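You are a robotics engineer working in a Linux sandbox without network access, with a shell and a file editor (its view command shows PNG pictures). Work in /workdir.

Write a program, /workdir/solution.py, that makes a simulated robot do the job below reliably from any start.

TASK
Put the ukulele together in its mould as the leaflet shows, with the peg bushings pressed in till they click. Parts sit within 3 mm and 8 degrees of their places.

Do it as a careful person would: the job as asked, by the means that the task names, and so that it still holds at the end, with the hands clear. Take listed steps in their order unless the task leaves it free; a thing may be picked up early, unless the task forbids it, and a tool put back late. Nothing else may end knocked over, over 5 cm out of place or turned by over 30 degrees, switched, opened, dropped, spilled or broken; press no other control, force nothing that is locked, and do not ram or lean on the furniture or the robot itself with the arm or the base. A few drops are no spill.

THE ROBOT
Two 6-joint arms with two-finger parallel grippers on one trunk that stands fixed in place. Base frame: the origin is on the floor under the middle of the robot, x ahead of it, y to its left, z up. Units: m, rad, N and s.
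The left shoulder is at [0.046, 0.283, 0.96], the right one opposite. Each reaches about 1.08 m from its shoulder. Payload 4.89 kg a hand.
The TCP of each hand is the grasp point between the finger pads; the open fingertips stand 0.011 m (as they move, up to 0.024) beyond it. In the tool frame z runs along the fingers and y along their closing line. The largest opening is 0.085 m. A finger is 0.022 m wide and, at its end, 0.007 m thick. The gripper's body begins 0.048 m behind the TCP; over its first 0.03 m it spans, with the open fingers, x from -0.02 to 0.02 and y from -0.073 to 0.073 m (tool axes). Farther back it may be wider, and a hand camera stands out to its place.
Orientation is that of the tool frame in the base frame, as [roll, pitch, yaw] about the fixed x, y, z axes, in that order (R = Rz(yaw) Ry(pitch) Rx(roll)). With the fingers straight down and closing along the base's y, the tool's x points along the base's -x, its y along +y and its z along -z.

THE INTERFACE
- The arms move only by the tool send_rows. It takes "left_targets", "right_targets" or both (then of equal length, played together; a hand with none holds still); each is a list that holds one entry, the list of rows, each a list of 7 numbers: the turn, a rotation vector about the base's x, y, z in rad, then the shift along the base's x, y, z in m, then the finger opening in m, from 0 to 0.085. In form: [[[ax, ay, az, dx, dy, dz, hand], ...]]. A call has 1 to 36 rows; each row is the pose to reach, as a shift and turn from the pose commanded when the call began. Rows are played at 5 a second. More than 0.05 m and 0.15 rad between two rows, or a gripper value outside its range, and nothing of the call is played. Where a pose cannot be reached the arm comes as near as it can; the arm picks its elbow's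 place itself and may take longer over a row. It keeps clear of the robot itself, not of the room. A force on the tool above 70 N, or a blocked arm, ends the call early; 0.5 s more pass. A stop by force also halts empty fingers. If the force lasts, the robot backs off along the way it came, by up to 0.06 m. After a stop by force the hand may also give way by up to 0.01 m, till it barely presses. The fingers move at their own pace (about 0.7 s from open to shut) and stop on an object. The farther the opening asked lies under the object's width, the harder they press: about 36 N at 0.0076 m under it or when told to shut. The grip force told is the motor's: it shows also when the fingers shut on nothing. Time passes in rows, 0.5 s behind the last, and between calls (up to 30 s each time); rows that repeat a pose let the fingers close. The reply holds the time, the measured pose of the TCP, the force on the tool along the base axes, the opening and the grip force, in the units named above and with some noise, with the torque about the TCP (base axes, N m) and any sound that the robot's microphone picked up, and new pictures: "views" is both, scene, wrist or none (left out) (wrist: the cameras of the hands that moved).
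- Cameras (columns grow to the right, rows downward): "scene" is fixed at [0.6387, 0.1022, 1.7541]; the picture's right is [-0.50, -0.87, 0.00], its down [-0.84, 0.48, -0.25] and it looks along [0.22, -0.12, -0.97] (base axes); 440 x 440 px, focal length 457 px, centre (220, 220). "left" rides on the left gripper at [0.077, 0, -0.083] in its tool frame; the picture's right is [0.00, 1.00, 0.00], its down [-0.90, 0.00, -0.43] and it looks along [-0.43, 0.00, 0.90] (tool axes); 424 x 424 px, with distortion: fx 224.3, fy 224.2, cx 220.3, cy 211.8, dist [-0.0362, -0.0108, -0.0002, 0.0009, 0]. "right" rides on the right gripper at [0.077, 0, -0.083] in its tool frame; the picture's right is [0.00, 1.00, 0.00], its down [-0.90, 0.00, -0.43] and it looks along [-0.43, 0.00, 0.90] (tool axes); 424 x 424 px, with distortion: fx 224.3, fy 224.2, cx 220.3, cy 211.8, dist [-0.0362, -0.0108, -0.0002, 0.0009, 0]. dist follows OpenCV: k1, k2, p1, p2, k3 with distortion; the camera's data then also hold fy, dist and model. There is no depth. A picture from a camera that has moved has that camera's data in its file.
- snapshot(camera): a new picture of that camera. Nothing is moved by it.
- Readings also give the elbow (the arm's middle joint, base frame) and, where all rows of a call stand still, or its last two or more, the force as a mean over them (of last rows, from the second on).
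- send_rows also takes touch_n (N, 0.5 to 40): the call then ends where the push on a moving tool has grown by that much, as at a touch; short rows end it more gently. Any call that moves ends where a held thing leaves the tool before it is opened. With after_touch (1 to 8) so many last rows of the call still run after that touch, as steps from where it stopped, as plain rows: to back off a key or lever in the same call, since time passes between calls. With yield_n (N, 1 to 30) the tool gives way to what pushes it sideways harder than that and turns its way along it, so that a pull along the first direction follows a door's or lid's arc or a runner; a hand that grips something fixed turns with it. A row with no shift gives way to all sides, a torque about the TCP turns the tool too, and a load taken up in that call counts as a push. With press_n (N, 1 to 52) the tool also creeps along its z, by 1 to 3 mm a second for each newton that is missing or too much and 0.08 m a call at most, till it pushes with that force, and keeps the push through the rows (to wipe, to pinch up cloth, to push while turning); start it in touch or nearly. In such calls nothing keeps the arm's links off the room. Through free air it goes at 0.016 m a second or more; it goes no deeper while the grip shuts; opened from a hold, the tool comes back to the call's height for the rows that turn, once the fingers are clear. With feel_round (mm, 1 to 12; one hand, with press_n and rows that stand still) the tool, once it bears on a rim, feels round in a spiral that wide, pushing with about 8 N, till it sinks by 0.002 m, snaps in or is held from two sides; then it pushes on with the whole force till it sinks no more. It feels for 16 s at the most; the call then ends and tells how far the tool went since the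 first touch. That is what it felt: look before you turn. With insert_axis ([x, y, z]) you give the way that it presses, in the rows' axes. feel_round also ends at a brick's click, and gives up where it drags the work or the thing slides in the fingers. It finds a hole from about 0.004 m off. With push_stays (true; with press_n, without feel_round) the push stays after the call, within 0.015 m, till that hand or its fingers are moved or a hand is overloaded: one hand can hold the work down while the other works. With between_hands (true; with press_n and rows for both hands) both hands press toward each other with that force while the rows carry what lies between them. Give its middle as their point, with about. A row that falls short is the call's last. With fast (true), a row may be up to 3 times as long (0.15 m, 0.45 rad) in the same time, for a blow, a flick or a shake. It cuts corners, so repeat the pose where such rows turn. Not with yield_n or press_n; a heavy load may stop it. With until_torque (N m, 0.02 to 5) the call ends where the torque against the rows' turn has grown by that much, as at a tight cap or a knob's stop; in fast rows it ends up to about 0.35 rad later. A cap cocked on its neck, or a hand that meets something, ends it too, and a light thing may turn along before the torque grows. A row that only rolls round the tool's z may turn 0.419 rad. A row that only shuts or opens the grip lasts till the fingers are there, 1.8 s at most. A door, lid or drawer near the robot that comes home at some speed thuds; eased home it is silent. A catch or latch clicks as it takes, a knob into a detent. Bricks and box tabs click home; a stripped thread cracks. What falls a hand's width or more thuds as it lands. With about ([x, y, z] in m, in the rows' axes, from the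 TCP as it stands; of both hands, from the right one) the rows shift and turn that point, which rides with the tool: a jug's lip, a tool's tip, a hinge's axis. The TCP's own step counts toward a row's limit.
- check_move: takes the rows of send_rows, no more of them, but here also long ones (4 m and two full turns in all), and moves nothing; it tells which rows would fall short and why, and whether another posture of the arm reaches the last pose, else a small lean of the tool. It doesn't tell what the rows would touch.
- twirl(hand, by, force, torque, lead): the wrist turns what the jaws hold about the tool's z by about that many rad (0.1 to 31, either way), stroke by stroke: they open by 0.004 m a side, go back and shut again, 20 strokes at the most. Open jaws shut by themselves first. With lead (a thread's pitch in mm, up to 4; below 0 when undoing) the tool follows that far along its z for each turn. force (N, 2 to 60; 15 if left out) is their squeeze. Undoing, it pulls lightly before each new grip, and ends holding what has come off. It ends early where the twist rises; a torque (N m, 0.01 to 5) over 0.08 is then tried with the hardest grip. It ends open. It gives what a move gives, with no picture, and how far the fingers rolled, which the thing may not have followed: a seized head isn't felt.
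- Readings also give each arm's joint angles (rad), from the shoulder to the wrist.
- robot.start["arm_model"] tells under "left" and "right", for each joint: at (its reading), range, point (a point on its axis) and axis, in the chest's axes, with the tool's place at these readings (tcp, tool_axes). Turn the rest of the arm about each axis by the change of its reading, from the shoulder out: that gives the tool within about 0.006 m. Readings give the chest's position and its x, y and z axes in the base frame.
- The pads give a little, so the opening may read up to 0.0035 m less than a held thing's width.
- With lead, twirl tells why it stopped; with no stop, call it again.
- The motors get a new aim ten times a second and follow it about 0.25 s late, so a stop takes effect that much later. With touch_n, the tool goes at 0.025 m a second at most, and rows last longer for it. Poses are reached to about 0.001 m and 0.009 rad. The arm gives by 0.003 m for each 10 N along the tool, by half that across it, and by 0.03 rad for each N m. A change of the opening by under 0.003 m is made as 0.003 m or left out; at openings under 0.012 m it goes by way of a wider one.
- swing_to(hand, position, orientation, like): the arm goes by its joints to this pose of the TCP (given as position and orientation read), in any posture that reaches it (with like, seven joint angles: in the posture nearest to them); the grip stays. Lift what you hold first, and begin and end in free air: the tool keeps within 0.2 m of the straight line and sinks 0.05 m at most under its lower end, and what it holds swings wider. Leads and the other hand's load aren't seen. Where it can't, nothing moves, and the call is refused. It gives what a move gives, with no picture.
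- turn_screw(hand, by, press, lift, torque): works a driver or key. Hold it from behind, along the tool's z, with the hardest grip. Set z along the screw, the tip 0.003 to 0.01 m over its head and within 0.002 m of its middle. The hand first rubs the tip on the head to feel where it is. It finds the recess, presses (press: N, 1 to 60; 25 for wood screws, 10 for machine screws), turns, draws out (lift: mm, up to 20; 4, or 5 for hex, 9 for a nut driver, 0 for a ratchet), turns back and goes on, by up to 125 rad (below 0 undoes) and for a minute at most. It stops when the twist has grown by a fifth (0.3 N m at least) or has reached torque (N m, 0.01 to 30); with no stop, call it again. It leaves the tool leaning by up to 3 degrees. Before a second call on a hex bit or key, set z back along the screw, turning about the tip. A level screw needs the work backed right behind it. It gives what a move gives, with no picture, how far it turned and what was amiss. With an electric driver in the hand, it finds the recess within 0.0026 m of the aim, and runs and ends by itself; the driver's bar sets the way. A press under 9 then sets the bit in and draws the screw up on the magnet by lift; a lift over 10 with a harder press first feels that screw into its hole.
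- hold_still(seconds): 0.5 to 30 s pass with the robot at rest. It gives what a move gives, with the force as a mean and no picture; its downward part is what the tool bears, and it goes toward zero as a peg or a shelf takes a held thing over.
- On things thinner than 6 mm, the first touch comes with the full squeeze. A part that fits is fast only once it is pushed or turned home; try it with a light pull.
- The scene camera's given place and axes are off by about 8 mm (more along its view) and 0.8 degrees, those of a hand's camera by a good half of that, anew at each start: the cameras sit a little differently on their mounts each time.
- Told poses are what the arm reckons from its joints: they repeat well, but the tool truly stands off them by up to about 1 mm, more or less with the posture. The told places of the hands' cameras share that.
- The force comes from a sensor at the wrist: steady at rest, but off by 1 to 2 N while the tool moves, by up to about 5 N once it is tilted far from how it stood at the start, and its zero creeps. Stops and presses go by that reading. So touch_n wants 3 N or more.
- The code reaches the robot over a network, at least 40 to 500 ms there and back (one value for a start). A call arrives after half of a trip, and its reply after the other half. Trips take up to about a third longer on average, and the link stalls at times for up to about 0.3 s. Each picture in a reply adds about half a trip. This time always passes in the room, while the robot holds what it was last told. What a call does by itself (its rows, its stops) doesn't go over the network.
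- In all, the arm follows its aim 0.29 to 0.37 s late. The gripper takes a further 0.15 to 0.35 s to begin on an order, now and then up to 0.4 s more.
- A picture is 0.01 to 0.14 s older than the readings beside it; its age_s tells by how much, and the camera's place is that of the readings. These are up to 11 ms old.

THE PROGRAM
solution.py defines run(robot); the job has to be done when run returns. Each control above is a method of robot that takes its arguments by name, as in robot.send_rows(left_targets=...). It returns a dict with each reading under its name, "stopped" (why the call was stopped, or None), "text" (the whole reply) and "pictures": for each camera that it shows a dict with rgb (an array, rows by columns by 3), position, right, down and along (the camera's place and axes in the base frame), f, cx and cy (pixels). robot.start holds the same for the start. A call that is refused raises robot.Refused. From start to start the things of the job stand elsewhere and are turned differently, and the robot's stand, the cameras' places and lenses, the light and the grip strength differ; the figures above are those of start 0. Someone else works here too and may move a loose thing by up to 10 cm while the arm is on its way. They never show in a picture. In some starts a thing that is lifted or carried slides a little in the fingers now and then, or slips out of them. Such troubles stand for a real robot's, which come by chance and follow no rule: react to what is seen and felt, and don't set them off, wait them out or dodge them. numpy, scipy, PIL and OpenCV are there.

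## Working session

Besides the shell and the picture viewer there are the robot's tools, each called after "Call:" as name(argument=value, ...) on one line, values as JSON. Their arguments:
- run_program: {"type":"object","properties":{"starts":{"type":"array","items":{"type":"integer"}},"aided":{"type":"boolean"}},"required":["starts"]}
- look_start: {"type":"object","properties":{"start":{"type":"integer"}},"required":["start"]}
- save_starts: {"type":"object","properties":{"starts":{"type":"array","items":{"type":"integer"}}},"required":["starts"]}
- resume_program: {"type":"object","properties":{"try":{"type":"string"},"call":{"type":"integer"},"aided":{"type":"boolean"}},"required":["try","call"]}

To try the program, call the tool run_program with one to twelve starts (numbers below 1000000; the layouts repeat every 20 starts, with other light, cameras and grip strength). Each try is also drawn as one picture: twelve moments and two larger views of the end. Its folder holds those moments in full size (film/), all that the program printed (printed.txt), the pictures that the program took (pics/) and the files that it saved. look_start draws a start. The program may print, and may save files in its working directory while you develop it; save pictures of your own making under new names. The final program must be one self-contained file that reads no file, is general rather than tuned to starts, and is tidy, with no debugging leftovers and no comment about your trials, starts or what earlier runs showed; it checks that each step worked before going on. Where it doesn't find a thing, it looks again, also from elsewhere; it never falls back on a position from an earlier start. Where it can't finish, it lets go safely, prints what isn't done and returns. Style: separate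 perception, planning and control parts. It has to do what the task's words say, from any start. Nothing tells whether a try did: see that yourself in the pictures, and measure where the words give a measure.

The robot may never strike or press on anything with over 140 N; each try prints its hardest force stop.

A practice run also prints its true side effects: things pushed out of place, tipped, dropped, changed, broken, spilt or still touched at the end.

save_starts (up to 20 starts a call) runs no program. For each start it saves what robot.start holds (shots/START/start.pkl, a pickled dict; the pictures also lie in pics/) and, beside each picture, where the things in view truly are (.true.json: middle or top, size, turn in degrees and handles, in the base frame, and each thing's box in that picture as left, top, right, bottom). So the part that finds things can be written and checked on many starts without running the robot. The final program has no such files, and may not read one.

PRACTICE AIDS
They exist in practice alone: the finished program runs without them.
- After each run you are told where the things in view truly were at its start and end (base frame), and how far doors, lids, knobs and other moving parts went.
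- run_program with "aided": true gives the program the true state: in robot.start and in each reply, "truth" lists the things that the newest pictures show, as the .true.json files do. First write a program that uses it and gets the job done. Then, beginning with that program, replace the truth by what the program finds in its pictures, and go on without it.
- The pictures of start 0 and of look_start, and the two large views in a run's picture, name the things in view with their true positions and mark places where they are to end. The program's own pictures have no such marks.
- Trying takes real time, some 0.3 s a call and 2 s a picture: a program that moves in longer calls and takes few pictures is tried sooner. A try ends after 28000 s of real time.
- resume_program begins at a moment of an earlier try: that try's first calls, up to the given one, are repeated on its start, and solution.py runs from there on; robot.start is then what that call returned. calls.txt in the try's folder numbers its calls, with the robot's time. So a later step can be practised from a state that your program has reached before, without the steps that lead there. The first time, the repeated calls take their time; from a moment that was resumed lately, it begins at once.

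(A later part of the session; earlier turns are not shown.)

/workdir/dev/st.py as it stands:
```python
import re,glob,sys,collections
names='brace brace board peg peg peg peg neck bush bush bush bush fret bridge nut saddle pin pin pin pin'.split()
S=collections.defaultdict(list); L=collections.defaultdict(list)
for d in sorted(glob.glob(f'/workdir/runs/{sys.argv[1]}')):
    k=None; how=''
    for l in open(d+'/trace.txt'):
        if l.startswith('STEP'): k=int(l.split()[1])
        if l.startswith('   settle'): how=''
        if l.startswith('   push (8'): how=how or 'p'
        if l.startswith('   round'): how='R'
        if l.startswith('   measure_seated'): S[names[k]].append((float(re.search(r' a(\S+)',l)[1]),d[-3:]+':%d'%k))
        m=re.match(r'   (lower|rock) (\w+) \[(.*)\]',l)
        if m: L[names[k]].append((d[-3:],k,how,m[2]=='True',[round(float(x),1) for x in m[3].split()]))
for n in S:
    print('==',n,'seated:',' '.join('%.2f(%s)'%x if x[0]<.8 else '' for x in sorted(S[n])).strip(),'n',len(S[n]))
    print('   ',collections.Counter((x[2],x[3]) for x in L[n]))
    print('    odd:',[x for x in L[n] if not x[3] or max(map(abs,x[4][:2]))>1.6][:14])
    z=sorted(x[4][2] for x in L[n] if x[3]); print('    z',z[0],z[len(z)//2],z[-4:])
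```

```bash
cd /workdir/dev; cat src/o_grips.py src/p_braces.py
```

```text
RELEASE_GAP = 6 * MM
STEP_BACK = 0.022


@dataclass(eq=False)
class Grip:
    """A way to hold a part: the pinch, the tool's pose in the part's frame and a cost for a poor bite."""
    pinch: Pinch
    tool: Pose
    cost: float = 0.0

    def __post_init__(self):
        self.point, self.width = np.array(self.pinch.point) * MM, self.pinch.width * MM
        self.opening = min(self.width + self.pinch.gap * MM, WIDEST)
        self.slack = min(self.width + RELEASE_GAP, WIDEST)

    def lean(self, pose):
        return np.arccos(-0.999999 * (pose.R[2] @ self.tool.R[:, 2]))

    def suits(self, pose):
        """Whether, with the part in this pose, the tool comes from above and closes about level."""
        _, across, along = pose.R[2] @ self.tool.R
        return along < -0.45 and abs(across) < 0.25

    @cached_property
    def awkwardness(self):
        """Low if, with the part upright, the tool stands steeply and the camera has the best view of it."""
        sight = np.arccos(unit(self.tool(CAMERA_MOUNT.p) - self.point)[2]) / DEG
        return ((sight - self.pinch.sight) / 20) ** 2 + (self.lean(Pose()) / (30 * DEG)) ** 2 + self.pinch.cost + self.cost


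@dataclass
class Plan:
    """Which hand takes a part to the goal and how; if the other hand fetches it, with what grip and where they meet."""
    side: str
    grip: Grip
    goal: Pose
    fetch: Grip | None = None
    meeting: Pose | None = None


def other_side(side):
    return "left" if side == "right" else "right"


def closing_lines(pinch):
    if pinch.closing is None:
        return [heading(angle) for angle in np.arange(0, 360, 15) * DEG]
    return [pinch.closing, -pinch.closing]


def pinching(point, R, width, depth):
    """The tool pose that has the point well inside the pads, whose lowest corner is depth under it."""
    inset = min(depth / (abs(R[2, 0]) + abs(R[2, 2])), FINGER_WIDTH / 2)
    return Pose(point - R @ [-np.sign(R[2, 0]) * (FINGER_WIDTH / 2 - inset), 0, fingertip(width) - inset], R)


def grips_from_above(kind, pose, shallow=1.0):
    """All usual grips by which the part may be taken as it lies."""
    for pinch in kind.pinches:
        point = pose(np.array(pinch.point) * MM)
        for closing in closing_lines(pinch):
            across = pose.R @ closing
            if abs(across[2]) < (0.5 if kind.is_long else 0.2):
                down = unit(across * across[2] - Z)
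                for lean in np.arange(-46, 47, 4) * DEG:
                    along = turn(across * lean) @ down
                    R = np.c_[cross(across, along), across, along]
                    tool = pinching(point, R, pinch.width * MM, pinch.depth * shallow * MM)
                    yield Grip(pinch, pose.inv @ tool)


@lru_cache(maxsize=None)
def side_grips(kind):
    """The grips from all round that a part which has fallen over is turned by. The pads touch only its pinch."""
    grips = []
    for pinch in kind.side_pinches:
        point, width = np.array(pinch.point) * MM, pinch.width * MM
        for across, angle, x, inset in product(closing_lines(pinch), np.arange(0, 360, 5) * DEG,
                                               (0, 5.5, -5.5, 8.5, -8.5), (4, 2) if kind.is_round else (4, 2, 1)):
            along = turn(across * angle) @ -Z
            R = np.c_[cross(across, along), across, along]
            tool = Pose(point - R @ [x * MM, 0, fingertip(width) - inset * MM], R)
            body = tool.inv(part_cloud(kind))
            wide = body[np.abs(body[:, 1]) > width / 2 + 0.3 * MM]
            if not np.any((np.abs(wide[:, 0]) < FINGER_WIDTH / 2 + 0.5 * MM) & (wide[:, 2] < fingertip(width) + 0.5 * MM)):
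                grips.append(Grip(pinch, tool, 6 / inset + abs(x) / 10))
    return grips


def rough_grips(kind, pose):
    """Grips by any two opposite sides. They only serve to get a part out of a tight spot."""
    points = pose(part_cloud(kind))
    angles = [bearing(axis) for axis in pose.R.T if abs(axis[2]) < 0.36]
    if kind.is_round and abs(pose.R[2, 2]) > 0.9:
        angles = np.arange(0, 180, 15) * DEG
    for angle, sign, share, bite in product(angles, (1, -1), (0, 0.25, -0.25, 0.42, -0.42), (1.0, 0.6)):
        across = sign * heading(angle)
        frame = Pose(pose(kind.middle) * (1, 1, 0), np.c_[cross(across, Z), across, Z])
        local = frame.inv(points)
        place = share * np.ptp(local[:, 0])
        heights = local[np.abs(local[:, 0] - place) < 5 * MM, 2]
        depth = max(bite * np.ptp(heights) - 0.7 * MM, MM)
        point = frame(np.array([place, 0, heights.max() - 0.3 * depth]))
        for lean in np.arange(-44, 45, 4) * DEG:
            along = turn(across * lean) @ -Z
            R = np.c_[cross(across, along), across, along]
            x, y, z = pinching(point, R, 0, 0.7 * depth).inv(points).T
            held = y[(np.abs(x) < FINGER_WIDTH / 2 + MM) & (z < fingertip(0) + 1.5 * MM)]
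            if len(held) and 4 * MM < (width := np.ptp(held)) < WIDEST - 6 * MM:
                middle = point + across * (held.min() + width / 2)
                pinch = Pinch(pose.inv(middle) / MM, across @ pose.R, width / MM, gap=6, steady=False)
                yield Grip(pinch, pose.inv @ pinching(middle, R, width, 0.7 * depth), 5 * abs(share) + 6 * MM / depth)


def pinched(grip, tool):
    """The tool's pose in the part's frame once the closing pads have centred and squared the part."""
    R = tool.R
    if grip.pinch.closing is not None:
        R = turn_between(R[:, 1], grip.tool.R[:, 1]) @ R
    lever = tool.inv(grip.point) * (1, 0, 1)
    return Pose(grip.point - R @ lever, R)


def stepped_back(tool, rise, back=STEP_BACK):
    """The pose from which the camera sees what was between the fingers."""
    return tool.shifted(way_out(tool) * rise - back * ahead(tool))


def backed(tool, distance):
    return tool.shifted(-tool.R[:, 2] * distance)


def overlap(tool, openings, relief, own=None, room=4):
    """How much higher the hand has to stay to clear the relief; infinite if it meets the part's own."""
    most = -np.inf
    for opening in openings:
        fingers, rest = map(tool, hand_cloud(round(opening / MM)))
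        if own and own.clearance(rest, room) < room * MM:
            return np.inf
        most = max(most, 0.4 * MM - relief.clearance(fingers, 1), room * MM - relief.clearance(rest, room))
    return most


def strain(model, tool, rise, reserve=1.0):
    """How far the wrist is from its usual spin; infinite if this pose or the view of it is out of reach."""
    if not model.reaches(tool, tool.shifted(way_out(tool) * rise), stepped_back(tool, rise + 0.01), reserve=reserve):
        return np.inf
    return 0.4 * abs(model.posture(tool)[5] + 2.6)


def seats_of(step, host):
    """The poses that the part may take in its host."""
    turns = step.kind.turns or 24
    return [host @ step.seat @ Pose(R=turn(Z * 2 * np.pi * k / turns)) for k in range(turns)]


def crowding(relief, places):
    """How much stands about each place that is higher than it."""
    return sum(weight * np.clip(relief.height(places, margin) - places[..., 2], 0, most)
               for margin, most, weight in ((15, 0.02, 15), (30, 0.003, 300), (45, 0.04, 4), (80, 0.04, 3)))


def free_place(bench, relief, model):
    """The most open place on the bench that is near to an arm."""
    places = bench.places(np.arange(-370, 240, 10), np.arange(-255, -100, 10))
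    return places[np.argmin(crowding(relief, places) + np.linalg.norm(places - model.base, axis=1))]


def plan_sweep(bench, model, thing):
    """The poses by which the shut fingers push a part toward more open ground, or else drag it by its top; or None."""
    relief, points = bench.relief(without=thing), thing.pose(part_cloud(thing.kind))
    low, high = points[:, 2].min(), points[:, 2].max()
    steps = [heading(angle * DEG) * length for angle in range(0, 360, 30) for length in (0.02, 0.045)]
    steps = [step for step in steps if all(abs(relief.clearance(points + share * step / 4)) < 2 * MM for share in (1, 2, 3, 4))]
    steps.sort(key=lambda step: crowding(relief, np.r_[thing.middle[:2], low + MM] + step) + step[0])
    angles = np.arange(0, 360, 45) * DEG
    for pushing, step, lean, azimuth, spin in product((True, False), steps[:8], (5, 15, 25, 35), angles, angles):
        R, way = leaning(azimuth, lean * DEG) @ turn(Z * spin), unit(step)
        tips = hand_cloud(0)[0] @ R.T
        foot = tips[tips[:, 2] < tips[:, 2].min() + 0.5 * MM].mean(0)
        start = Pose(np.r_[thing.middle[:2], low + 1.2 * MM if pushing else high - MM] - foot, R)
        if pushing:
            front = np.max(tips[tips[:, 2] + start.p[2] < high + MM] @ way) + start.p @ way
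            start = start.shifted(way * (np.min(points @ way) - front - 1.5 * MM))
        poses = [start] + straight(start, start.shifted(step), 0.004)
        if model.reaches(start, poses[-1], start.shifted(Z * 0.03)):
            if all(overlap(pose, (0,), relief, room=2) <= 0 for pose in poses[::2] + poses[-1:]):
                return poses
    return None


class Planner:
    """Chooses how a part is held, so that the hand fits both where it lies and where it goes."""

    def __init__(self, bench, models, thing, step, host):
        self.bench, self.models, self.thing, self.kind, self.step = bench, models, thing, thing.kind, step
        self.seats = seats_of(step, host)
        self.relief = bench.relief(without=thing)
        self.own, self.own_seated = (Relief(bench.floor, Thing(self.kind, pose).pieces) for pose in (thing.pose, self.seats[0]))
        for name in ("grips", "taking", "seating", "direct", "onward"):
            setattr(self, name, lru_cache(maxsize=None)(getattr(self, name)))

    def grips(self, pose):
        """Groups of the grips that may take the part in this pose, the likelier first."""
        usual = [list(grips_from_above(self.kind, pose, shallow)) for shallow in (1.0, 0.7)]
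        return usual * (self.kind in BRACES or pose.tilt < 0.6) + [[grip for grip in side_grips(self.kind) if grip.suits(pose)]]

    def taking(self, side, grip, pose):
        """The cost of taking the part in this pose. A pose that is only planned needs more reach to spare."""
        tool, is_here = pose @ grip.tool, pose is self.thing.pose
        cost = strain(self.models[side], tool, 0.045, 1 if is_here else 3)
        if cost < np.inf and overlap(tool, (grip.width, grip.opening), self.relief, self.own if is_here else None) <= 0:
            return cost
        return np.inf

    def seating(self, side, grip):
        """The cost and the seat for the easiest way to put the part in with this grip."""
        if grip.lean(Pose()) > 61 * DEG or not grip.pinch.steady:
            return np.inf, None
        costs = [strain(self.models[side], seat @ grip.tool, self.step.entry * MM + 0.02) for seat in self.seats]
        for cost, seat in sorted(zip(costs, self.seats), key=lambda entry: entry[0]):
            if (cost < np.inf
                    and overlap(seat @ grip.tool, (grip.width, grip.slack), self.relief, self.own_seated) <= self.step.early * MM
                    and (self.kind not in BRACES or plan_rocking(self.models[side], self.kind, seat.shifted(X * 3 * MM), grip))):
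                return cost + grip.awkwardness, seat
        return np.inf, None

    def direct(self, pose):
        """The best plan that takes the part from this pose to its seat, or None."""
        best, lowest = None, np.inf
        for grips in self.grips(pose):
            for grip, side in product(sorted(grips, key=lambda grip: grip.awkwardness), self.models):
                if grip.pinch.steady and grip.lean(Pose()) < 61 * DEG and grip.awkwardness < lowest:
                    if (cost := self.taking(side, grip, pose)) < lowest:
                        effort, seat = self.seating(side, grip)
                        if cost + effort < lowest:
                            best, lowest = Plan(side, grip, seat), cost + effort
            if best:
                return best
        return self.two_handed(pose) if self.kind in BRACES else None

    def two_handed(self, pose):
        """A plan in which one hand fetches the part and hands it to the other."""
        upright = list(grips_from_above(self.kind, Pose()))
        for side in ("right", "left"):
            firsts = [(cost, grip) for grip in self.grips(pose)[0] if (cost := self.taking(other_side(side), grip, pose)) < np.inf]
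            seconds = [(*self.seating(side, grip), grip) for grip in upright if firsts]
            pairs = [(a + b, fetch, grip, seat) for a, fetch in firsts for b, seat, grip in seconds
                     if b < np.inf and abs(fetch.point[1] - grip.point[1]) > 0.035]
            for _, fetch, grip, seat in sorted(pairs, key=lambda pair: pair[0]):
                if hands_apart(fetch, grip) and (meeting := self.meeting(side, fetch, grip)):
                    return Plan(side, grip, seat, fetch, meeting)
        return None

    def meeting(self, side, fetch, grip):
        """A pose for the part low over the bench's front at which both hands reach it from above."""
        left, right = (grip, fetch) if side == "left" else (fetch, grip)
        across = Y * np.sign(left.point[1] - right.point[1])
        up = -unit((fetch.tool.R[:, 2] + grip.tool.R[:, 2]) * (1, 0, 1))
        bulk = np.concatenate([part_cloud(self.kind), *(way.tool(points) for way in (fetch, grip) for points in hand_cloud(24))])
        for place, yaw in product(self.bench.places((-200, -120, -40), (-205,)), np.array([0, 15, -15, 30, -30]) * DEG):
            pose = clear_of(self.relief, Pose(place, turn(Z * yaw) @ np.array([cross(across, up), across, up])), bulk, 7 * MM)
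            if max(strain(self.models[side], pose @ grip.tool, 0.06, 3),
                   strain(self.models[other_side(side)], pose @ fetch.tool, 0.06, 3)) < np.inf:
                return pose
        return None

    @cached_property
    def clearings(self):
        """Frames on the open bench, turned all ways."""
        yaws = np.array([0, 180, 90, 270, *range(30, 360, 90), *range(60, 360, 90)]) * DEG + self.bench.mould.yaw
        places = [free_place(self.bench, self.relief, model) for model in self.models.values()]
        return [Pose.level(place, yaw) for place, yaw in product(places, yaws)]

    @cached_property
    def stops(self):
        """Poses in which the part may be set down on its way: on its stand, on the open bench or across a rail."""
        kind, bench = self.kind, self.bench
        if kind.stand:
            return [bench.homes[kind]] if kind in bench.homes else []
        lies = [R for R in kind.lies if R[2, 2] > -0.5 and (R[2, 2] < 0.5 or kind not in (PEG, PIN))]
        lies += [turn(X * np.pi / 2)] * (kind is BUSHING)
        stops = [frame @ standing(kind, 0, R) for R, frame in product(lies, self.clearings)]
        for riser in bench.of_kind(SOUNDBOARD.stand, False) * (kind in (NUT, SADDLE)):
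            rails = [Pose(riser.pose(rail.mean(0) * (1, 1, 2) - 0.02 * Y), riser.pose.R) for rail in riser.kind.pieces[:2]]
            stops += [rail @ Pose.level((0, 0, 0), yaw) @ standing(kind, 0, lies[1]) for rail in rails for yaw in (-np.pi / 2, np.pi / 2)]
        return stops

    def setting(self, side, grip, stop):
        """The cost of setting the part down at a stop. Unless it is to stand there, it may fall a little."""
        tool = stop @ grip.tool
        if not grip.suits(stop) or strain(self.models[side], tool, 0.03, 2) == np.inf:
            return np.inf
        fall = max(0.0, overlap(tool, (grip.width, grip.slack), self.relief))
        return fall / (2 * MM) if fall < (2 * MM if stop.tilt < 0.1 else 12 * MM) else np.inf

    def transfer(self, pose, stop, more=()):
        """The best plan that takes the part from this pose to a stop, or None. It may use more than the usual grips."""
        best, lowest = None, np.inf
        grips = [(grip.cost + grip.pinch.cost + (grip.lean(pose) ** 2 + grip.lean(stop) ** 2) / 0.3, grip)
                 for grips in (*self.grips(pose), more) for grip in grips if grip.suits(stop)]
        for (cost, grip), side in product(sorted(grips, key=lambda entry: entry[0]), self.models):
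            if cost < lowest and self.taking(side, grip, pose) < np.inf:
                if (cost := cost + self.setting(side, grip, stop)) < lowest:
                    best, lowest = Plan(side, grip, stop), cost
        return best

    def onward(self, pose, stages):
        """The first move of a way to the seat by so many stops, or None."""
        if not stages:
            return self.direct(pose)
        return next((plan for stop in self.stops if stop is not pose and self.onward(stop, stages - 1)
                     and (plan := self.transfer(pose, stop))), None)

    def detour(self):
        """A plan that sets the part down on its way; failing that, more upright or as it lies on the open bench."""
        here = self.thing.pose
        if (plan := self.onward(here, 1) or self.onward(here, 2)) or self.kind.stand:
            return plan
        rough = list(rough_grips(self.kind, here))
        stops = [stop for stop in self.stops if stop.tilt < here.tilt - 1]
        stops += [frame @ standing(self.kind, 0, laid_flat(self.kind, here, self.relief).R) for frame in self.clearings]
        return next(filter(None, (self.transfer(here, stop, rough) for stop in stops)), None)


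def hands_apart(fetch, grip):
    """Whether two hands that hold one part stay clear of each other as they come and go."""
    giver, taker = (np.concatenate(hand_cloud(round(way.opening / MM) + 6)) for way in (fetch, grip))
    tree, taker = cKDTree(fetch.tool(giver[::7])), grip.tool(taker)
    if tree.query(taker[::7], distance_upper_bound=0.02)[0].min() < 0.016:
        return False
    return cKDTree(fetch.tool(giver)).query(taker, distance_upper_bound=0.02)[0].min() > 0.016


# The braces lie too far off for a square grip, so they are first brought to the free bench beyond
# the mould's head. This is the place there for a brace's near end, in the mould's frame.
LANDING = Pose.level(np.array([-388, 5, 0]) * MM, np.pi / 2 + 24 * DEG)
SHOVE_GOAL = -330 * MM


def lies_far(bench, thing):
    """Whether it is a brace that lies behind the mould's neck or beyond its head."""
    u, v, _ = bench.mould.inv(thing.middle) / MM
    return thing.kind in BRACES and (u < 0 and v > 30 or u < -295 and v > -20)


@dataclass
class Ferry:
    """A slanted grip on a brace: where the tool takes it and where it sets it down."""
    tool: Pose
    opening: float
    landing: Pose


def plan_ferry(bench, model, brace):
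    """The least slanted grip that has a good bite on the brace, or None."""
    relief = bench.relief(without=brace)
    frame, half = lying_frame(brace.kind, brace.pose)
    landed = bench.mould @ LANDING @ Pose(half * (0, -1, 1))
    best, lowest = None, np.inf
    for along, lean in product(np.arange(half[1] - 0.009, 0, -0.008), np.arange(0, 41, 8) * DEG):
        for roll in np.arange(0, 36) * DEG:
            local, opening, bite = slanted(half, along, lean, roll, -3 * MM)
            if model.reaches(tool := frame @ local, tool.shifted(way_out(tool) * 0.02)):
                break
        else:
            continue
        rise = max(0.0, 1.0 * MM - relief.clearance(tool(hand_cloud(round(opening / MM))[0]), 1))
        local, opening, bite = slanted(half, along, lean, roll, rise - 3 * MM)
        spare = bite / MM - 2 - roll / (8 * DEG)
        cost = roll / (10 * DEG) - min(spare, 3)
        tool, landing = frame @ local, landed @ Pose(R=turn(Y * roll)) @ local
        landing = clear_of(relief, landing, hand_cloud(round(opening / MM))[0], 0.5 * MM)
        if (spare > 0 and cost < lowest and model.reaches(tool, landing.shifted(Z * 0.02))
                and all(overlap(pose, (opening,), relief) <= 0 for pose in (tool, landing))):
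            best, lowest = Ferry(tool, opening, landing), cost
    return best


def slanted(half, along, lean, roll, rise):
    """A rolled tool in a brace's lying frame, its opening, and how far the upper pad overlaps the brace.

    The lower pad's tip stands by 'rise' above the brace's underside.
    """
    gap, rolled = 1.8 * MM, turn(-Y * roll)
    R = rolled @ leaning(-np.pi / 2, lean)
    corner = np.array([-half[0] - gap - min(rise, 0) * np.tan(roll), along, rise - half[2]])
    across, _, bite = (half - corner) @ rolled
    opening = max(across + gap, 0.0125)
    return Pose(corner - R @ [-FINGER_WIDTH / 2, -np.sign(R[0, 1]) * opening / 2, fingertip(opening)], R), opening, bite


@dataclass
class Stroke:
    """A fingertip's way from one of some starts, at one of some depths. It may have to be 'square' to its way."""
    starts: list
    way: np.ndarray
    length: float
    depths: tuple
    square: bool = False

    def worth(self, poses):
        """How far it can be relied on to move the brace, in poses."""
        skew = wrap(bearing(poses[0].R[:, 1]) - bearing(self.way), np.pi) / DEG if self.square and poses else 0
        return len(poses) * (1 if -7 < skew < 3 else 0.6 if skew < 0 else 0.15)


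def strokes(bench, brace):
    """Ways to move a brace with a fingertip, best first.

    A brace beyond the rack's middle, or past the mould's head, is pulled round by its end. Any other is
    pushed lengthwise from behind or, where there is no room for that, dragged by its top.
    """
    frame, half = lying_frame(brace.kind, brace.pose)
    across, along = unit(frame.R.T[:2] * (1, 1, 0))
    tail = frame(half * (0, -1, 1))
    to_go = bench.mould.inv(tail)[0] - 2 * half[1] - SHOVE_GOAL
    length = np.clip(to_go + 0.01, 0.03, 0.12)
    tops = tail + np.outer(np.arange(0.008, 2 * half[1], 0.012), frame.R[:, 1])
    pull = Stroke([frame(half - Y * 0.008)], -across, 0.032, (4, 2.5))
    push = Stroke([tail], along, length, (6.5, 4, 2.5), square=True)
    drag = Stroke(tops, along, length, (1.5,))
    return [pull, push] if to_go < 0.005 else [pull, drag] if bench.mould.inv(frame.p)[1] > 0.09 else [push, drag]


def plan_shove(bench, model, brace):
    """The poses of the longest stroke by which the shut fingers move a brace nearer, or None."""
    relief, own = bench.relief(without=brace), Relief(bench.floor, brace.pieces)
    for stroke in strokes(bench, brace):
        best, square = [], (bearing(stroke.way) - np.pi / 2) * stroke.square
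        for start, depth, spin, azimuth in product(stroke.starts, stroke.depths, (0, -20, -40), (8, -1, -20, -38, -50)):
            points = start + np.outer(np.arange(0, stroke.length, 0.004), stroke.way)
            poses = list(takewhile(lambda pose: overlap(pose, (0,), relief, room=2) <= 0,
                                   shoving(model, points, square + azimuth * DEG, spin * DEG, depth * MM)))
            if len(poses) > 5 and stroke.worth(poses) > 1.15 * stroke.worth(best):
                backs = [poses[0].shifted(-stroke.way * back) for back in np.arange(0, 12, 0.5) * MM]
                behind = [pose for pose in backs
                          if len(stroke.starts) > 1 or own.clearance(pose(hand_cloud(0)[0]), 2) > 0]
                if behind and overlap(behind[0], (0,), relief, room=2) <= 0:
                    best = behind[:1] + poses[1:]
        if best:
            return best
    return None


def shoving(model, points, azimuth, spin, depth):
    """Tool poses, as steep as the reach allows, whose foremost corner hangs a depth under each point."""
    corners = np.array([(-FINGER_WIDTH / 2, y, fingertip(0)) for y in (-0.007, 0.007)])
    leans = np.arange(10, 50) * DEG
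    for point in points:
        for lean in leans:
            R = leaning(azimuth, lean) @ turn(Z * spin)
            pose = Pose(point - R @ corners[np.argmax(corners @ R[1])] - R[:, 2] * depth / R[2, 2], R)
            if model.reaches(pose, pose.shifted(X * 5 * MM)):
                break
        else:
            return
        leans = lean + np.arange(-2, 3) * DEG
        yield pose


def rocking(kind, far, side, roll, short):
    """The way of a brace into its notches, which leave it almost no play, in the frame of its seat.

    It enters rolled, 'short' of its place and with the far end lower, so that one corner finds its notch with
    room to spare. From the notch's back, the other end comes down, and the brace is laid against
    one cheek and set upright. 'far' and 'side' are the signs of that corner's y and x.
    """
    half = kind.corners.max(0) * (side, far, 0)

    def stance(roll, lift, inset, short, depth):
        R = turn(-X * far * lift * MM / abs(2 * half[1])) @ turn(Y * side * roll)
        return Pose(half + np.array([-side * inset, -far * short, BRACE_SECTION[1] - depth]) * MM - R @ half, R)

    deep = 4.4
    entry = [stance(roll, 13, 1.6, short, depth) for depth in (-3, deep)]
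    way = [stance(roll, lift, 1.6, 0, deep) for lift in (13, 2)]
    way += [stance(angle, 2 * angle / roll, deep * np.tan(angle) - 1.5, 0, deep) for angle in np.linspace(roll, 0, 8)]
    return entry, way + [stance(0, 0, -0.2, 0.4, deep)]


def plan_rocking(model, kind, seat, grip, short=2.0):
    """The tool poses by which a brace enters and is rocked in, and the way to its far end; None if out of reach."""
    far = np.sign(ahead(seat @ grip.tool) @ seat.R[:, 1])
    for roll, side in product(np.array([20, 14, 8]) * DEG, (1, -1)):
        entry, way = ([seat @ pose @ grip.tool for pose in poses] for poses in rocking(kind, far, side, roll, short))
        if model.reaches(*entry, *way, reserve=0.1):
            return entry, way, seat.R[:, 1] * far
    return None
```

```bash
cd /workdir/dev; grep -h "STEP 19\|STEP 0 " ../runs/042*/trace.txt; python st.py '042*' 2>&1 | cut -c1-260 | head -60; cat rec.py
```

```text
STEP 0 short brace call 21 t 33.3 cpu 31 MB 234
STEP 19 bridge pin call 670 t 1561.0 cpu 308 MB 463
STEP 0 short brace call 21 t 33.7 cpu 32 MB 235
STEP 0 short brace call 21 t 34.8 cpu 32 MB 233
STEP 19 bridge pin call 502 t 1250.5 cpu 245 MB 380
STEP 0 short brace call 21 t 34.6 cpu 28 MB 233
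STEP 19 bridge pin call 566 t 1422.7 cpu 235 MB 401
STEP 0 short brace call 21 t 35.0 cpu 32 MB 237
STEP 0 short brace call 21 t 36.4 cpu 31 MB 235
STEP 19 bridge pin call 543 t 1387.6 cpu 232 MB 398
STEP 0 short brace call 21 t 36.6 cpu 27 MB 233
STEP 19 bridge pin call 849 t 2292.3 cpu 425 MB 608
STEP 0 short brace call 21 t 33.6 cpu 28 MB 235
STEP 19 bridge pin call 494 t 1177.0 cpu 184 MB 371
STEP 0 short brace call 21 t 43.9 cpu 33 MB 234
STEP 19 bridge pin call 453 t 1366.7 cpu 159 MB 358
STEP 0 short brace call 21 t 40.2 cpu 32 MB 233
STEP 0 short brace call 21 t 34.1 cpu 29 MB 237
STEP 19 bridge pin call 480 t 1136.1 cpu 195 MB 375
STEP 0 short brace call 21 t 37.2 cpu 31 MB 233
STEP 19 bridge pin call 615 t 1638.0 cpu 285 MB 423
== brace seated: 0.79(163:0) n 23
    Counter({('', True): 23, ('', False): 1})
    odd: [('161', 1, '', True, [0.1, 1.7, -1.7]), ('163', 1, '', False, [0.4, 0.6, 3.6]), ('163', 1, '', True, [-0.3, -2.3, -3.9])]
    z -3.9 -1.0 [-0.7, -0.7, -0.5, -0.4]
== board seated:  n 12
    Counter({('', True): 11, ('p', True): 1})
    odd: []
    z -0.9 -0.3 [0.6, 2.1, 3.0, 5.0]
== peg seated: 0.56(174:3) 0.77(161:6) n 48
    Counter({('', True): 31, ('p', True): 12, ('R', True): 5, ('R', False): 4})
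    odd: [('171', 3, 'R', False, [-0.5, 0.4, 10.1]), ('171', 3, 'R', False, [-0.7, 1.0, 9.1]), ('171', 3, 'R', True, [1.4, 3.5, 1.1]), ('174', 3, 'R', False, [1.0, -1.0, 11.2]), ('174', 3, 'R', True, [-1.4, -3.1, 5.0]), ('179', 3, 'R', False, [0.7, -0.6, 10.4]
    z -0.7 -0.1 [2.0, 2.3, 5.0, 5.3]
== neck seated:  n 11
    Counter({('', False): 25, ('', True): 11})
    odd: [('161', 7, '', False, [0.4, -0.4, 13.4]), ('166', 7, '', False, [-1.4, -0.2, 21.9]), ('166', 7, '', False, [-1.4, -0.1, 31.1]), ('166', 7, '', False, [-2.1, -0.6, 17.3]), ('166', 7, '', False, [-0.7, -0.7, 9.6]), ('172', 7, '', False, [-1.5, 0.4, 37.
    z -1.1 -0.5 [-0.2, -0.1, -0.1, 0.1]
== bush seated:  n 40
    Counter({('', True): 41, ('R', False): 7, ('p', True): 1})
    odd: [('161', 8, 'R', False, [0.6, -0.4, 19.4]), ('166', 8, 'R', False, [1.0, -0.1, 19.1]), ('166', 8, 'R', False, [-1.2, -0.1, 18.8]), ('168', 10, 'R', False, [0.3, -0.3, 19.4]), ('172', 8, 'R', False, [-1.1, 0.5, 19.3]), ('172', 8, 'R', False, [-1.0, -1.
    z 8.0 9.1 [9.3, 9.4, 9.5, 13.3]
== fret seated:  n 10
    Counter({('', True): 7, ('R', True): 2, ('R', False): 1, ('p', True): 1})
    odd: [('166', 12, 'R', False, [0.0, -1.5, 1.9])]
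    z -0.5 -0.0 [0.1, 0.2, 0.2, 0.3]
== bridge seated:  n 10
    Counter({('', True): 7, ('R', True): 3})
    odd: []
    z -0.8 -0.0 [0.1, 0.1, 0.2, 0.4]
== nut seated: 0.75(166:14) n 9
    Counter({('', True): 4, ('p', True): 3, ('R', False): 2, ('R', True): 2})
    odd: [('161', 14, 'R', False, [-1.4, 0.5, 3.4]), ('161', 14, 'R', True, [0.6, -2.1, -1.8]), ('173', 14, 'R', False, [-0.4, 0.7, 3.8]), ('173', 14, 'R', True, [3.3, -1.6, -1.2])]
    z -1.8 0.0 [0.1, 0.1, 1.1, 2.1]
== saddle seated: 0.75(173:15) n 9
    Counter({('R', False): 6, ('', True): 4, ('p', True): 3, ('R', True): 3})
    odd: [('161', 15, 'R', False, [-0.3, -0.7, 2.9]), ('166', 15, 'R', False, [1.2, -0.6, 2.5]), ('168', 15, 'R', False, [1.1, -1.3, 2.7]), ('173', 15, 'R', False, [0.2, 0.7, 2.5]), ('173', 15, 'R', False, [-3.1, -0.4, 3.7]), ('173', 15, 'R', False, [-0.9, 1.5
    z -0.4 0.7 [1.2, 1.3, 1.8, 1.9]
== pin seated: 0.54(173:16) 0.55(173:19) 0.56(161:16) 0.56(173:17) 0.60(172:17) 0.62(166:16) 0.62(168:16) 0.63(179:19) 0.65(173:18) 0.67(178:16) 0.68(171:16) 0.68(171:17) 0.68(171:18) 0.69(179:18) 0.72(166:18) 0.72(171:19) 0.73(168:17) 0.75(161:18) 0.75(168:18
    Counter({('', True): 22, ('R', True): 7, ('p', True): 7, ('R', False): 4})
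    odd: [('178', 16, 'R', False, [-1.3, -0.1, 22.4]), ('178', 19, 'R', False, [-0.2, -0.4, 22.1]), ('179', 17, 'R', False, [-0.5, 0.3, 22.4]), ('179', 17, 'R', True, [0.5, -2.1, 6.7]), ('179', 18, 'R', False, [-0.4, -0.7, 22.5]), ('179', 18, 'R', True, [-0.3,
    z 1.0 8.4 [9.6, 9.8, 9.9, 10.2]


# ---- dev: recorder, state, overlays
import pickle, time, traceback, os, sys
from PIL import Image, ImageDraw
np.set_printoptions(suppress=True, linewidth=200, precision=2)
class Recorder:
    def __init__(self, robot, base=0):
        self.robot, self.start, self.Refused, self.log, self.base, self.t = robot, robot.start, robot.Refused, [], base, 0
    def __getattr__(self, name):
        def call(**kw):
            reply = getattr(self.robot, name)(**kw)
            self.log.append((name, kw, reply)); self.t = reply.get('t', self.t)
            extra = [l for l in reply['text'].split('\n') if not l.startswith(('t:', 'left', 'right', 'chest')) and l.strip()]
            extra = [l for l in extra if 'as much as was asked' not in l and 'picture' not in l.lower()]
            if extra and name != 'snapshot': say('   !', ' '.join(extra)[:300])
            return reply
        return call
    @property
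    def n(self): return self.base + len(self.log)
    def save(self):
        pickle.dump((self.start, self.log), open('log.pkl', 'wb'))
OUT = []; ROBOT = [None]
def say(*a):
    line = ' '.join(str(x) for x in a); OUT.append(line); open('trace.txt', 'a').write(line + '\n')
KINDS = {k.name: k for k in Bench.SEARCH_ORDER + [MOULD, NECK.stand]}
KINDS['riser'], KINDS['riser2'] = SOUNDBOARD.stand, FRETBOARD.stand
def pack(o):
    if isinstance(o, Kind): return ('#kind', 'riser2' if o is FRETBOARD.stand else o.name)
    if isinstance(o, Picture): return ('#album', {k: pack(v) for k, v in o.__dict__.items() if k not in ('log', 'rgb')}, o.rgb.astype(np.uint8))
    if isinstance(o, Recorder): return ('#robot',)
    if type(o).__name__ in ('Pose', 'Arm', 'Kinematics', 'Bench', 'Thing', 'Job'):
        return ('#obj', type(o).__name__, {k: pack(v) for k, v in o.__dict__.items() if k not in ('reply', 'hold')})
    if isinstance(o, dict): return {pack(k): pack(v) for k, v in o.items()}
    if isinstance(o, list): return [pack(v) for v in o]
    return o
def unpack(o, robot):
    if isinstance(o, tuple) and o and isinstance(o[0], str) and o[0].startswith('#'):
        if o[0] == '#kind': return KINDS[o[1]]
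        if o[0] == '#robot': return robot
        if o[0] == '#album':
            x = object.__new__(Picture); x.__dict__.update(unpack(o[1], robot)); x.rgb = np.float32(o[2]); x.log = np.log(cv2.GaussianBlur(x.rgb, (0, 0), 0.6) + 12); return x
        x = object.__new__(globals()[o[1]]); x.hold = None; x.free_moves = 0; x.holds = x.astray = False
        x.__dict__.update({k: unpack(v, robot) for k, v in o[2].items()})
        if o[1] == 'Bench' and not hasattr(x, 'homes'):
            old = x.things; x.__init__(x.mould); x.things = []
            for t in old: x.add(t) if not t.seated else x.things.append(t)
        if o[1] == 'Job':
            x.models = {s: a.model for s, a in x.arms.items()}
            for m in x.models.values(): m.floor = x.bench.floor
        return x
    if isinstance(o, dict): return {unpack(k, robot): unpack(v, robot) for k, v in o.items()}
    if isinstance(o, list): return [unpack(v, robot) for v in o]
    return o
FITS = []
def overlay_image(pic, shape, pose, size=330):
    placed = pic.camera.inv @ pose; e = shape(placed.inv.p); al = pic.pixels(placed(e.point))
    al = al[np.all((al > 0) & (al < 424), 1)]
    e = e.only(pic.shows(pic.pixels(placed(e.point)))); at = np.zeros((0, 2)); ok = []
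    if len(e.point):
        at, n = pic.normals(e, placed); off, w = pic.find_edges(at, n, e.tint, 1.5); ok = (abs(off) < .8) & (w > .2)
    if not len(al): al = np.array([[0, 0], [423, 423.]])
    c, r = (al.min(0) + al.max(0)) / 2, max(np.ptp(al, axis=0).max() / 2 + 8, 26); s = size / (2 * r)
    M = np.array([[s, 0, size / 2 - s * c[0]], [0, s, size / 2 - s * c[1]]])
    o = cv2.warpAffine(pic.rgb, M, (size, size), flags=cv2.INTER_CUBIC)
    im = Image.fromarray((255 * (np.clip(o, 0, 255) / 255) ** .7).astype(np.uint8)); d = ImageDraw.Draw(im)
    for p, k in zip(at @ M[:, :2].T + M[:, 2], ok): d.ellipse([p[0] - 1, p[1] - 1, p[0] + 1, p[1] + 1], fill=(0, 255, 255) if k else (255, 0, 255))
    return im
_refit = refit
def refit(shape, pose, pivot, pictures, prior, spans=(4, 2.5, 1.5, 1.5), start=None):
    out, fit = _refit(shape, pose, pivot, pictures, prior, spans, start)
    who = sys._getframe(1).f_code.co_name
    if who.startswith(('measure', 'relocate')):
        say('  ', who, fit.values * 1e3, 'm%.2f a%.2f n%d' % (fit.match, agreement(pictures[-1], shape, out), fit.seen))
        for pic in pictures:
            im = overlay_image(pic, shape, out); ImageDraw.Draw(im).text((2, 2), '%s %.2f' % (who, fit.match), fill='yellow'); FITS.append(im)
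    return out, fit
def flush(name):
    if FITS:
        M = Image.new('RGB', (330 * min(len(FITS), 5), 330 * ((len(FITS) + 4) // 5)))
        for k, im in enumerate(FITS): M.paste(im, (330 * (k % 5), 330 * (k // 5)))
        M.save(name + '.png'); FITS.clear()
_feel, _settle, _fingers = Arm.feel, Arm.settle, Arm.fingers
def feel(self, step, force=3.0, pace=0.004):
    p = self.pose; r = _feel(self, step, force, pace)
    say('   feel', force, 'asked %.1f' % (step[2] * 1e3), 'went', (self.pose.p - p.p) * 1e3, r, 'F', self.force, 'w', self.opening, *['h %.2f' % (1e3 * (self.pose(hand_cloud(8)[0])[:, 2].min() - s(BUSHING.corners)[:, 2].max())) for s in ROBOT[1:]]); return r
def settle(self, target, keys, play, along=None):
    n = self.robot.n; _settle(self, target, keys, play, along)
    say('   settle', self.robot.n - n, ((self.pose(keys) - target(keys)) * 1e3).ravel())
def fingers(self, opening):
    _fingers(self, opening); say('   fingers', round(opening * 1e3, 1), self.opening * 1e3, 'F', self.force)
Arm.feel, Arm.settle, Arm.fingers = feel, settle, fingers
def begin(robot, state=None):
    robot = ROBOT[0] = Recorder(robot)
    if state:
        n, o = pickle.load(open(state, 'rb')); robot.base = n
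        return robot, unpack(o, robot)
    job = Job(robot); job.survey()
    say('missing', [k.name for k in Bench.SEARCH_ORDER if job.bench.missing(k)])
    return robot, job
def checkpoint(robot, job, k):
    pickle.dump((robot.n, pack(job)), open('state%02d.pkl' % k, 'wb'))
_round = Arm.feel_round
def feel_round(self, *a, **k):
    p = self.pose; t = self.robot.t; _round(self, *a, **k); say('   round', a, 'went', (self.pose.p - p.p) * 1e3, 'F', self.force, 'dt %.1f' % (self.robot.t - t))
Arm.feel_round = feel_round
_push = Arm.push
def push(self, *a, **k):
    p = self.pose; r = _push(self, *a, **k); say('   push', a[:2], 'went', (self.pose.p - p.p) * 1e3, 'F', self.force, r); return r
Arm.push = push
_lower = Job.lower
def lower(self, step, seat, width):
    r = _lower(self, step, seat, width); say('   lower', r, seat.inv(self.hold.pose.p) * 1e3); return r
Job.lower = lower

def gd(g, pose):
    T = pose @ g.tool; return '%s %s w%d lean%.0f az%.0f' % ('A' if T.R[2, 0] > 0 else 'B', np.round(g.tool.inv(g.point)[0] * 1e3) if g.cost else np.round(g.pinch.point[:2]), g.pinch.width, np.degrees(np.arccos(-.99999*T.R[2, 2])), np.degrees(bearing(T.R[:, 2])))
def pd(t): return '%s %s yaw%.1f up%s' % (t.kind.name, (t.middle * 1e3).round(1), np.degrees(bearing(t.pose.R[:, 1])) - 90, t.pose.R[2].round(2))
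_fit = Job.fit
def fit(self, step, thing, host, plan):
    say('  plan', plan.side, pd(thing), '|', gd(plan.fetch or plan.grip, thing.pose), '|', gd(plan.grip, plan.goal), 'call', self.robot.n); _fit(self, step, thing, host, plan)
Job.fit = fit
_ferry, _shove = Job.ferry, Job.shove
def td(T): return 'lean%.0f az%.0f' % (np.degrees(np.arccos(-.99999*T.R[2, 2])), np.degrees(bearing(T.R[:, 2])))
def ferry(self, arm, brace, plan):
    say('  ferry', pd(brace), td(plan.tool), 'roll%.0f' % np.degrees(np.arcsin(abs(plan.tool.R[2, 1]))), 'call', self.robot.n); _ferry(self, arm, brace, plan)
def shove(self, arm, brace, poses):
    say('  shove', pd(brace), td(poses[0]), (poses[-1].p - poses[0].p) * 1e3, 'call', self.robot.n); _shove(self, arm, brace, poses)
Job.ferry, Job.shove = ferry, shove
_sight = Job.sight
def sight(self):
    before = self.hold.pose; kind = self.hold.thing.kind; arm = self.hold.arm
    try: return _sight(self)
    finally:
        after = self.hold.pose; T = [t for t in self.robot.log[-1][2].get('truth', []) if kind.name.split()[-1] in t['name']]
        m0, m1 = before(kind.middle), after(kind.middle); T = sorted(T, key=lambda t: np.linalg.norm(t['centre'] - m0))[:1]
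        say('   sight moved', (m1 - m0) * 1e3, np.degrees(turn_vector(after.R @ before.R.T)), *[('truth', np.round((t['centre'] - m1) * 1e3, 1).tolist(), t['tilt'], round(np.degrees(after.tilt))) for t in T])
Job.sight = sight

CASES = []
_look = Arm.look
def look(self):
    p = _look(self); p.call = len(self.robot.log) - 1; return p
Arm.look = look
def frozen(o):
    if isinstance(o, Picture): return ('#pic', getattr(o, 'call', None), pack(o.camera), pack(o.tool), o.opening, np.packbits(o.clear))
    if isinstance(o, Step): return ('#step', o.kind.name, o.place)
    if isinstance(o, list): return [frozen(v) for v in o]
    if isinstance(o, Shape) or callable(o) and not isinstance(o, Pose): return None
    return pack(o)
def cased(f):
    def g(*a):
        n = len(CASES); args = [frozen(v) for v in a]; r = f(*a); CASES.append((f.__name__, STEP[0], args, pack(r))); return r
    g.__name__ = f.__name__; return g
STEP = [0]
measure_held, measure_host, measure_seated, relocate = map(cased, (measure_held, measure_host, measure_seated, relocate))
_save = Recorder.save
def save(self):
    _save(self); pickle.dump(CASES, open('cases.pkl', 'wb'))
Recorder.save = save
def truth_of(robot, kind, near):
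    T = [t for m, _, r in robot.log[-6:] if m == 'snapshot' for t in r.get('truth', []) if kind.name.split()[-1] in t['name'].split()[-1]]
    return [(np.round(np.array(t['centre']) * 1e3).tolist(), t['yaw'], t['tilt']) for t in sorted(T, key=lambda t: np.linalg.norm((t['centre'] - near)[:2]))[:1]]
_rediscover = rediscover
def rediscover(pictures, kind, bench, around, seat, reach, propped=False):
    t0 = time.process_time(); r = _rediscover(pictures, kind, bench, around, seat, reach, propped)
    say('   found %.2f' % r[0], r[1] and pd(r[1]), r[1] and r[1].astray, 'TRUTH', truth_of(ROBOT[0], kind, r[1].middle if r[1] else around), 'around', around * 1e3, 'cpu %.0f' % (time.process_time() - t0), 'call', ROBOT[0].n)
    if r[1]:
        im = overlay_image(pictures[0], r[1].shape, r[1].pose); ImageDraw.Draw(im).text((2, 2), 'found %.2f' % r[0], fill='yellow'); FITS.append(im)
    return r
_pinch = Job.pinch
def pinch(self, arm, *a):
    _pinch(self, arm, *a); self.robot.pinched = (self.robot.t, arm.pose.p)
Job.pinch = pinch
_let_go = Job.let_go
def let_go(self, planner):
    t, p = self.robot.__dict__.get('pinched', (0, 0)); arm = self.arms[self.working]
    if self.hold and not self.hold.arm.holds: say('  SLIP', planner.kind.name, 'after %.1f s' % (self.robot.t - t), (arm.held_at.p - p) * 1e3, 'call', self.robot.n)
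    return _let_go(self, planner)
Job.let_go = let_go
_detour = Planner.detour
def detour(self):
    t0 = time.process_time(); plan = _detour(self)
    say('  detour', pd(self.thing), plan and (plan.side, gd(plan.grip, self.thing.pose), gd(plan.grip, plan.goal), pd(Thing(self.kind, plan.goal))), 'cpu %.0f' % (time.process_time() - t0)); return plan
Planner.detour = detour
_rock = Job.rock_in
def rock_in(self, step, seat, short):
    r = _rock(self, step, seat, short); say('   rock', r, seat.inv(self.hold.pose.p) * 1e3); return r
Job.rock_in = rock_in
_press_home = Job.press_home
def press_home(self, arm, seat):
    ROBOT[1:] = [seat]
    try: _press_home(self, arm, seat)
    finally: del ROBOT[1:]
Job.press_home = press_home
```

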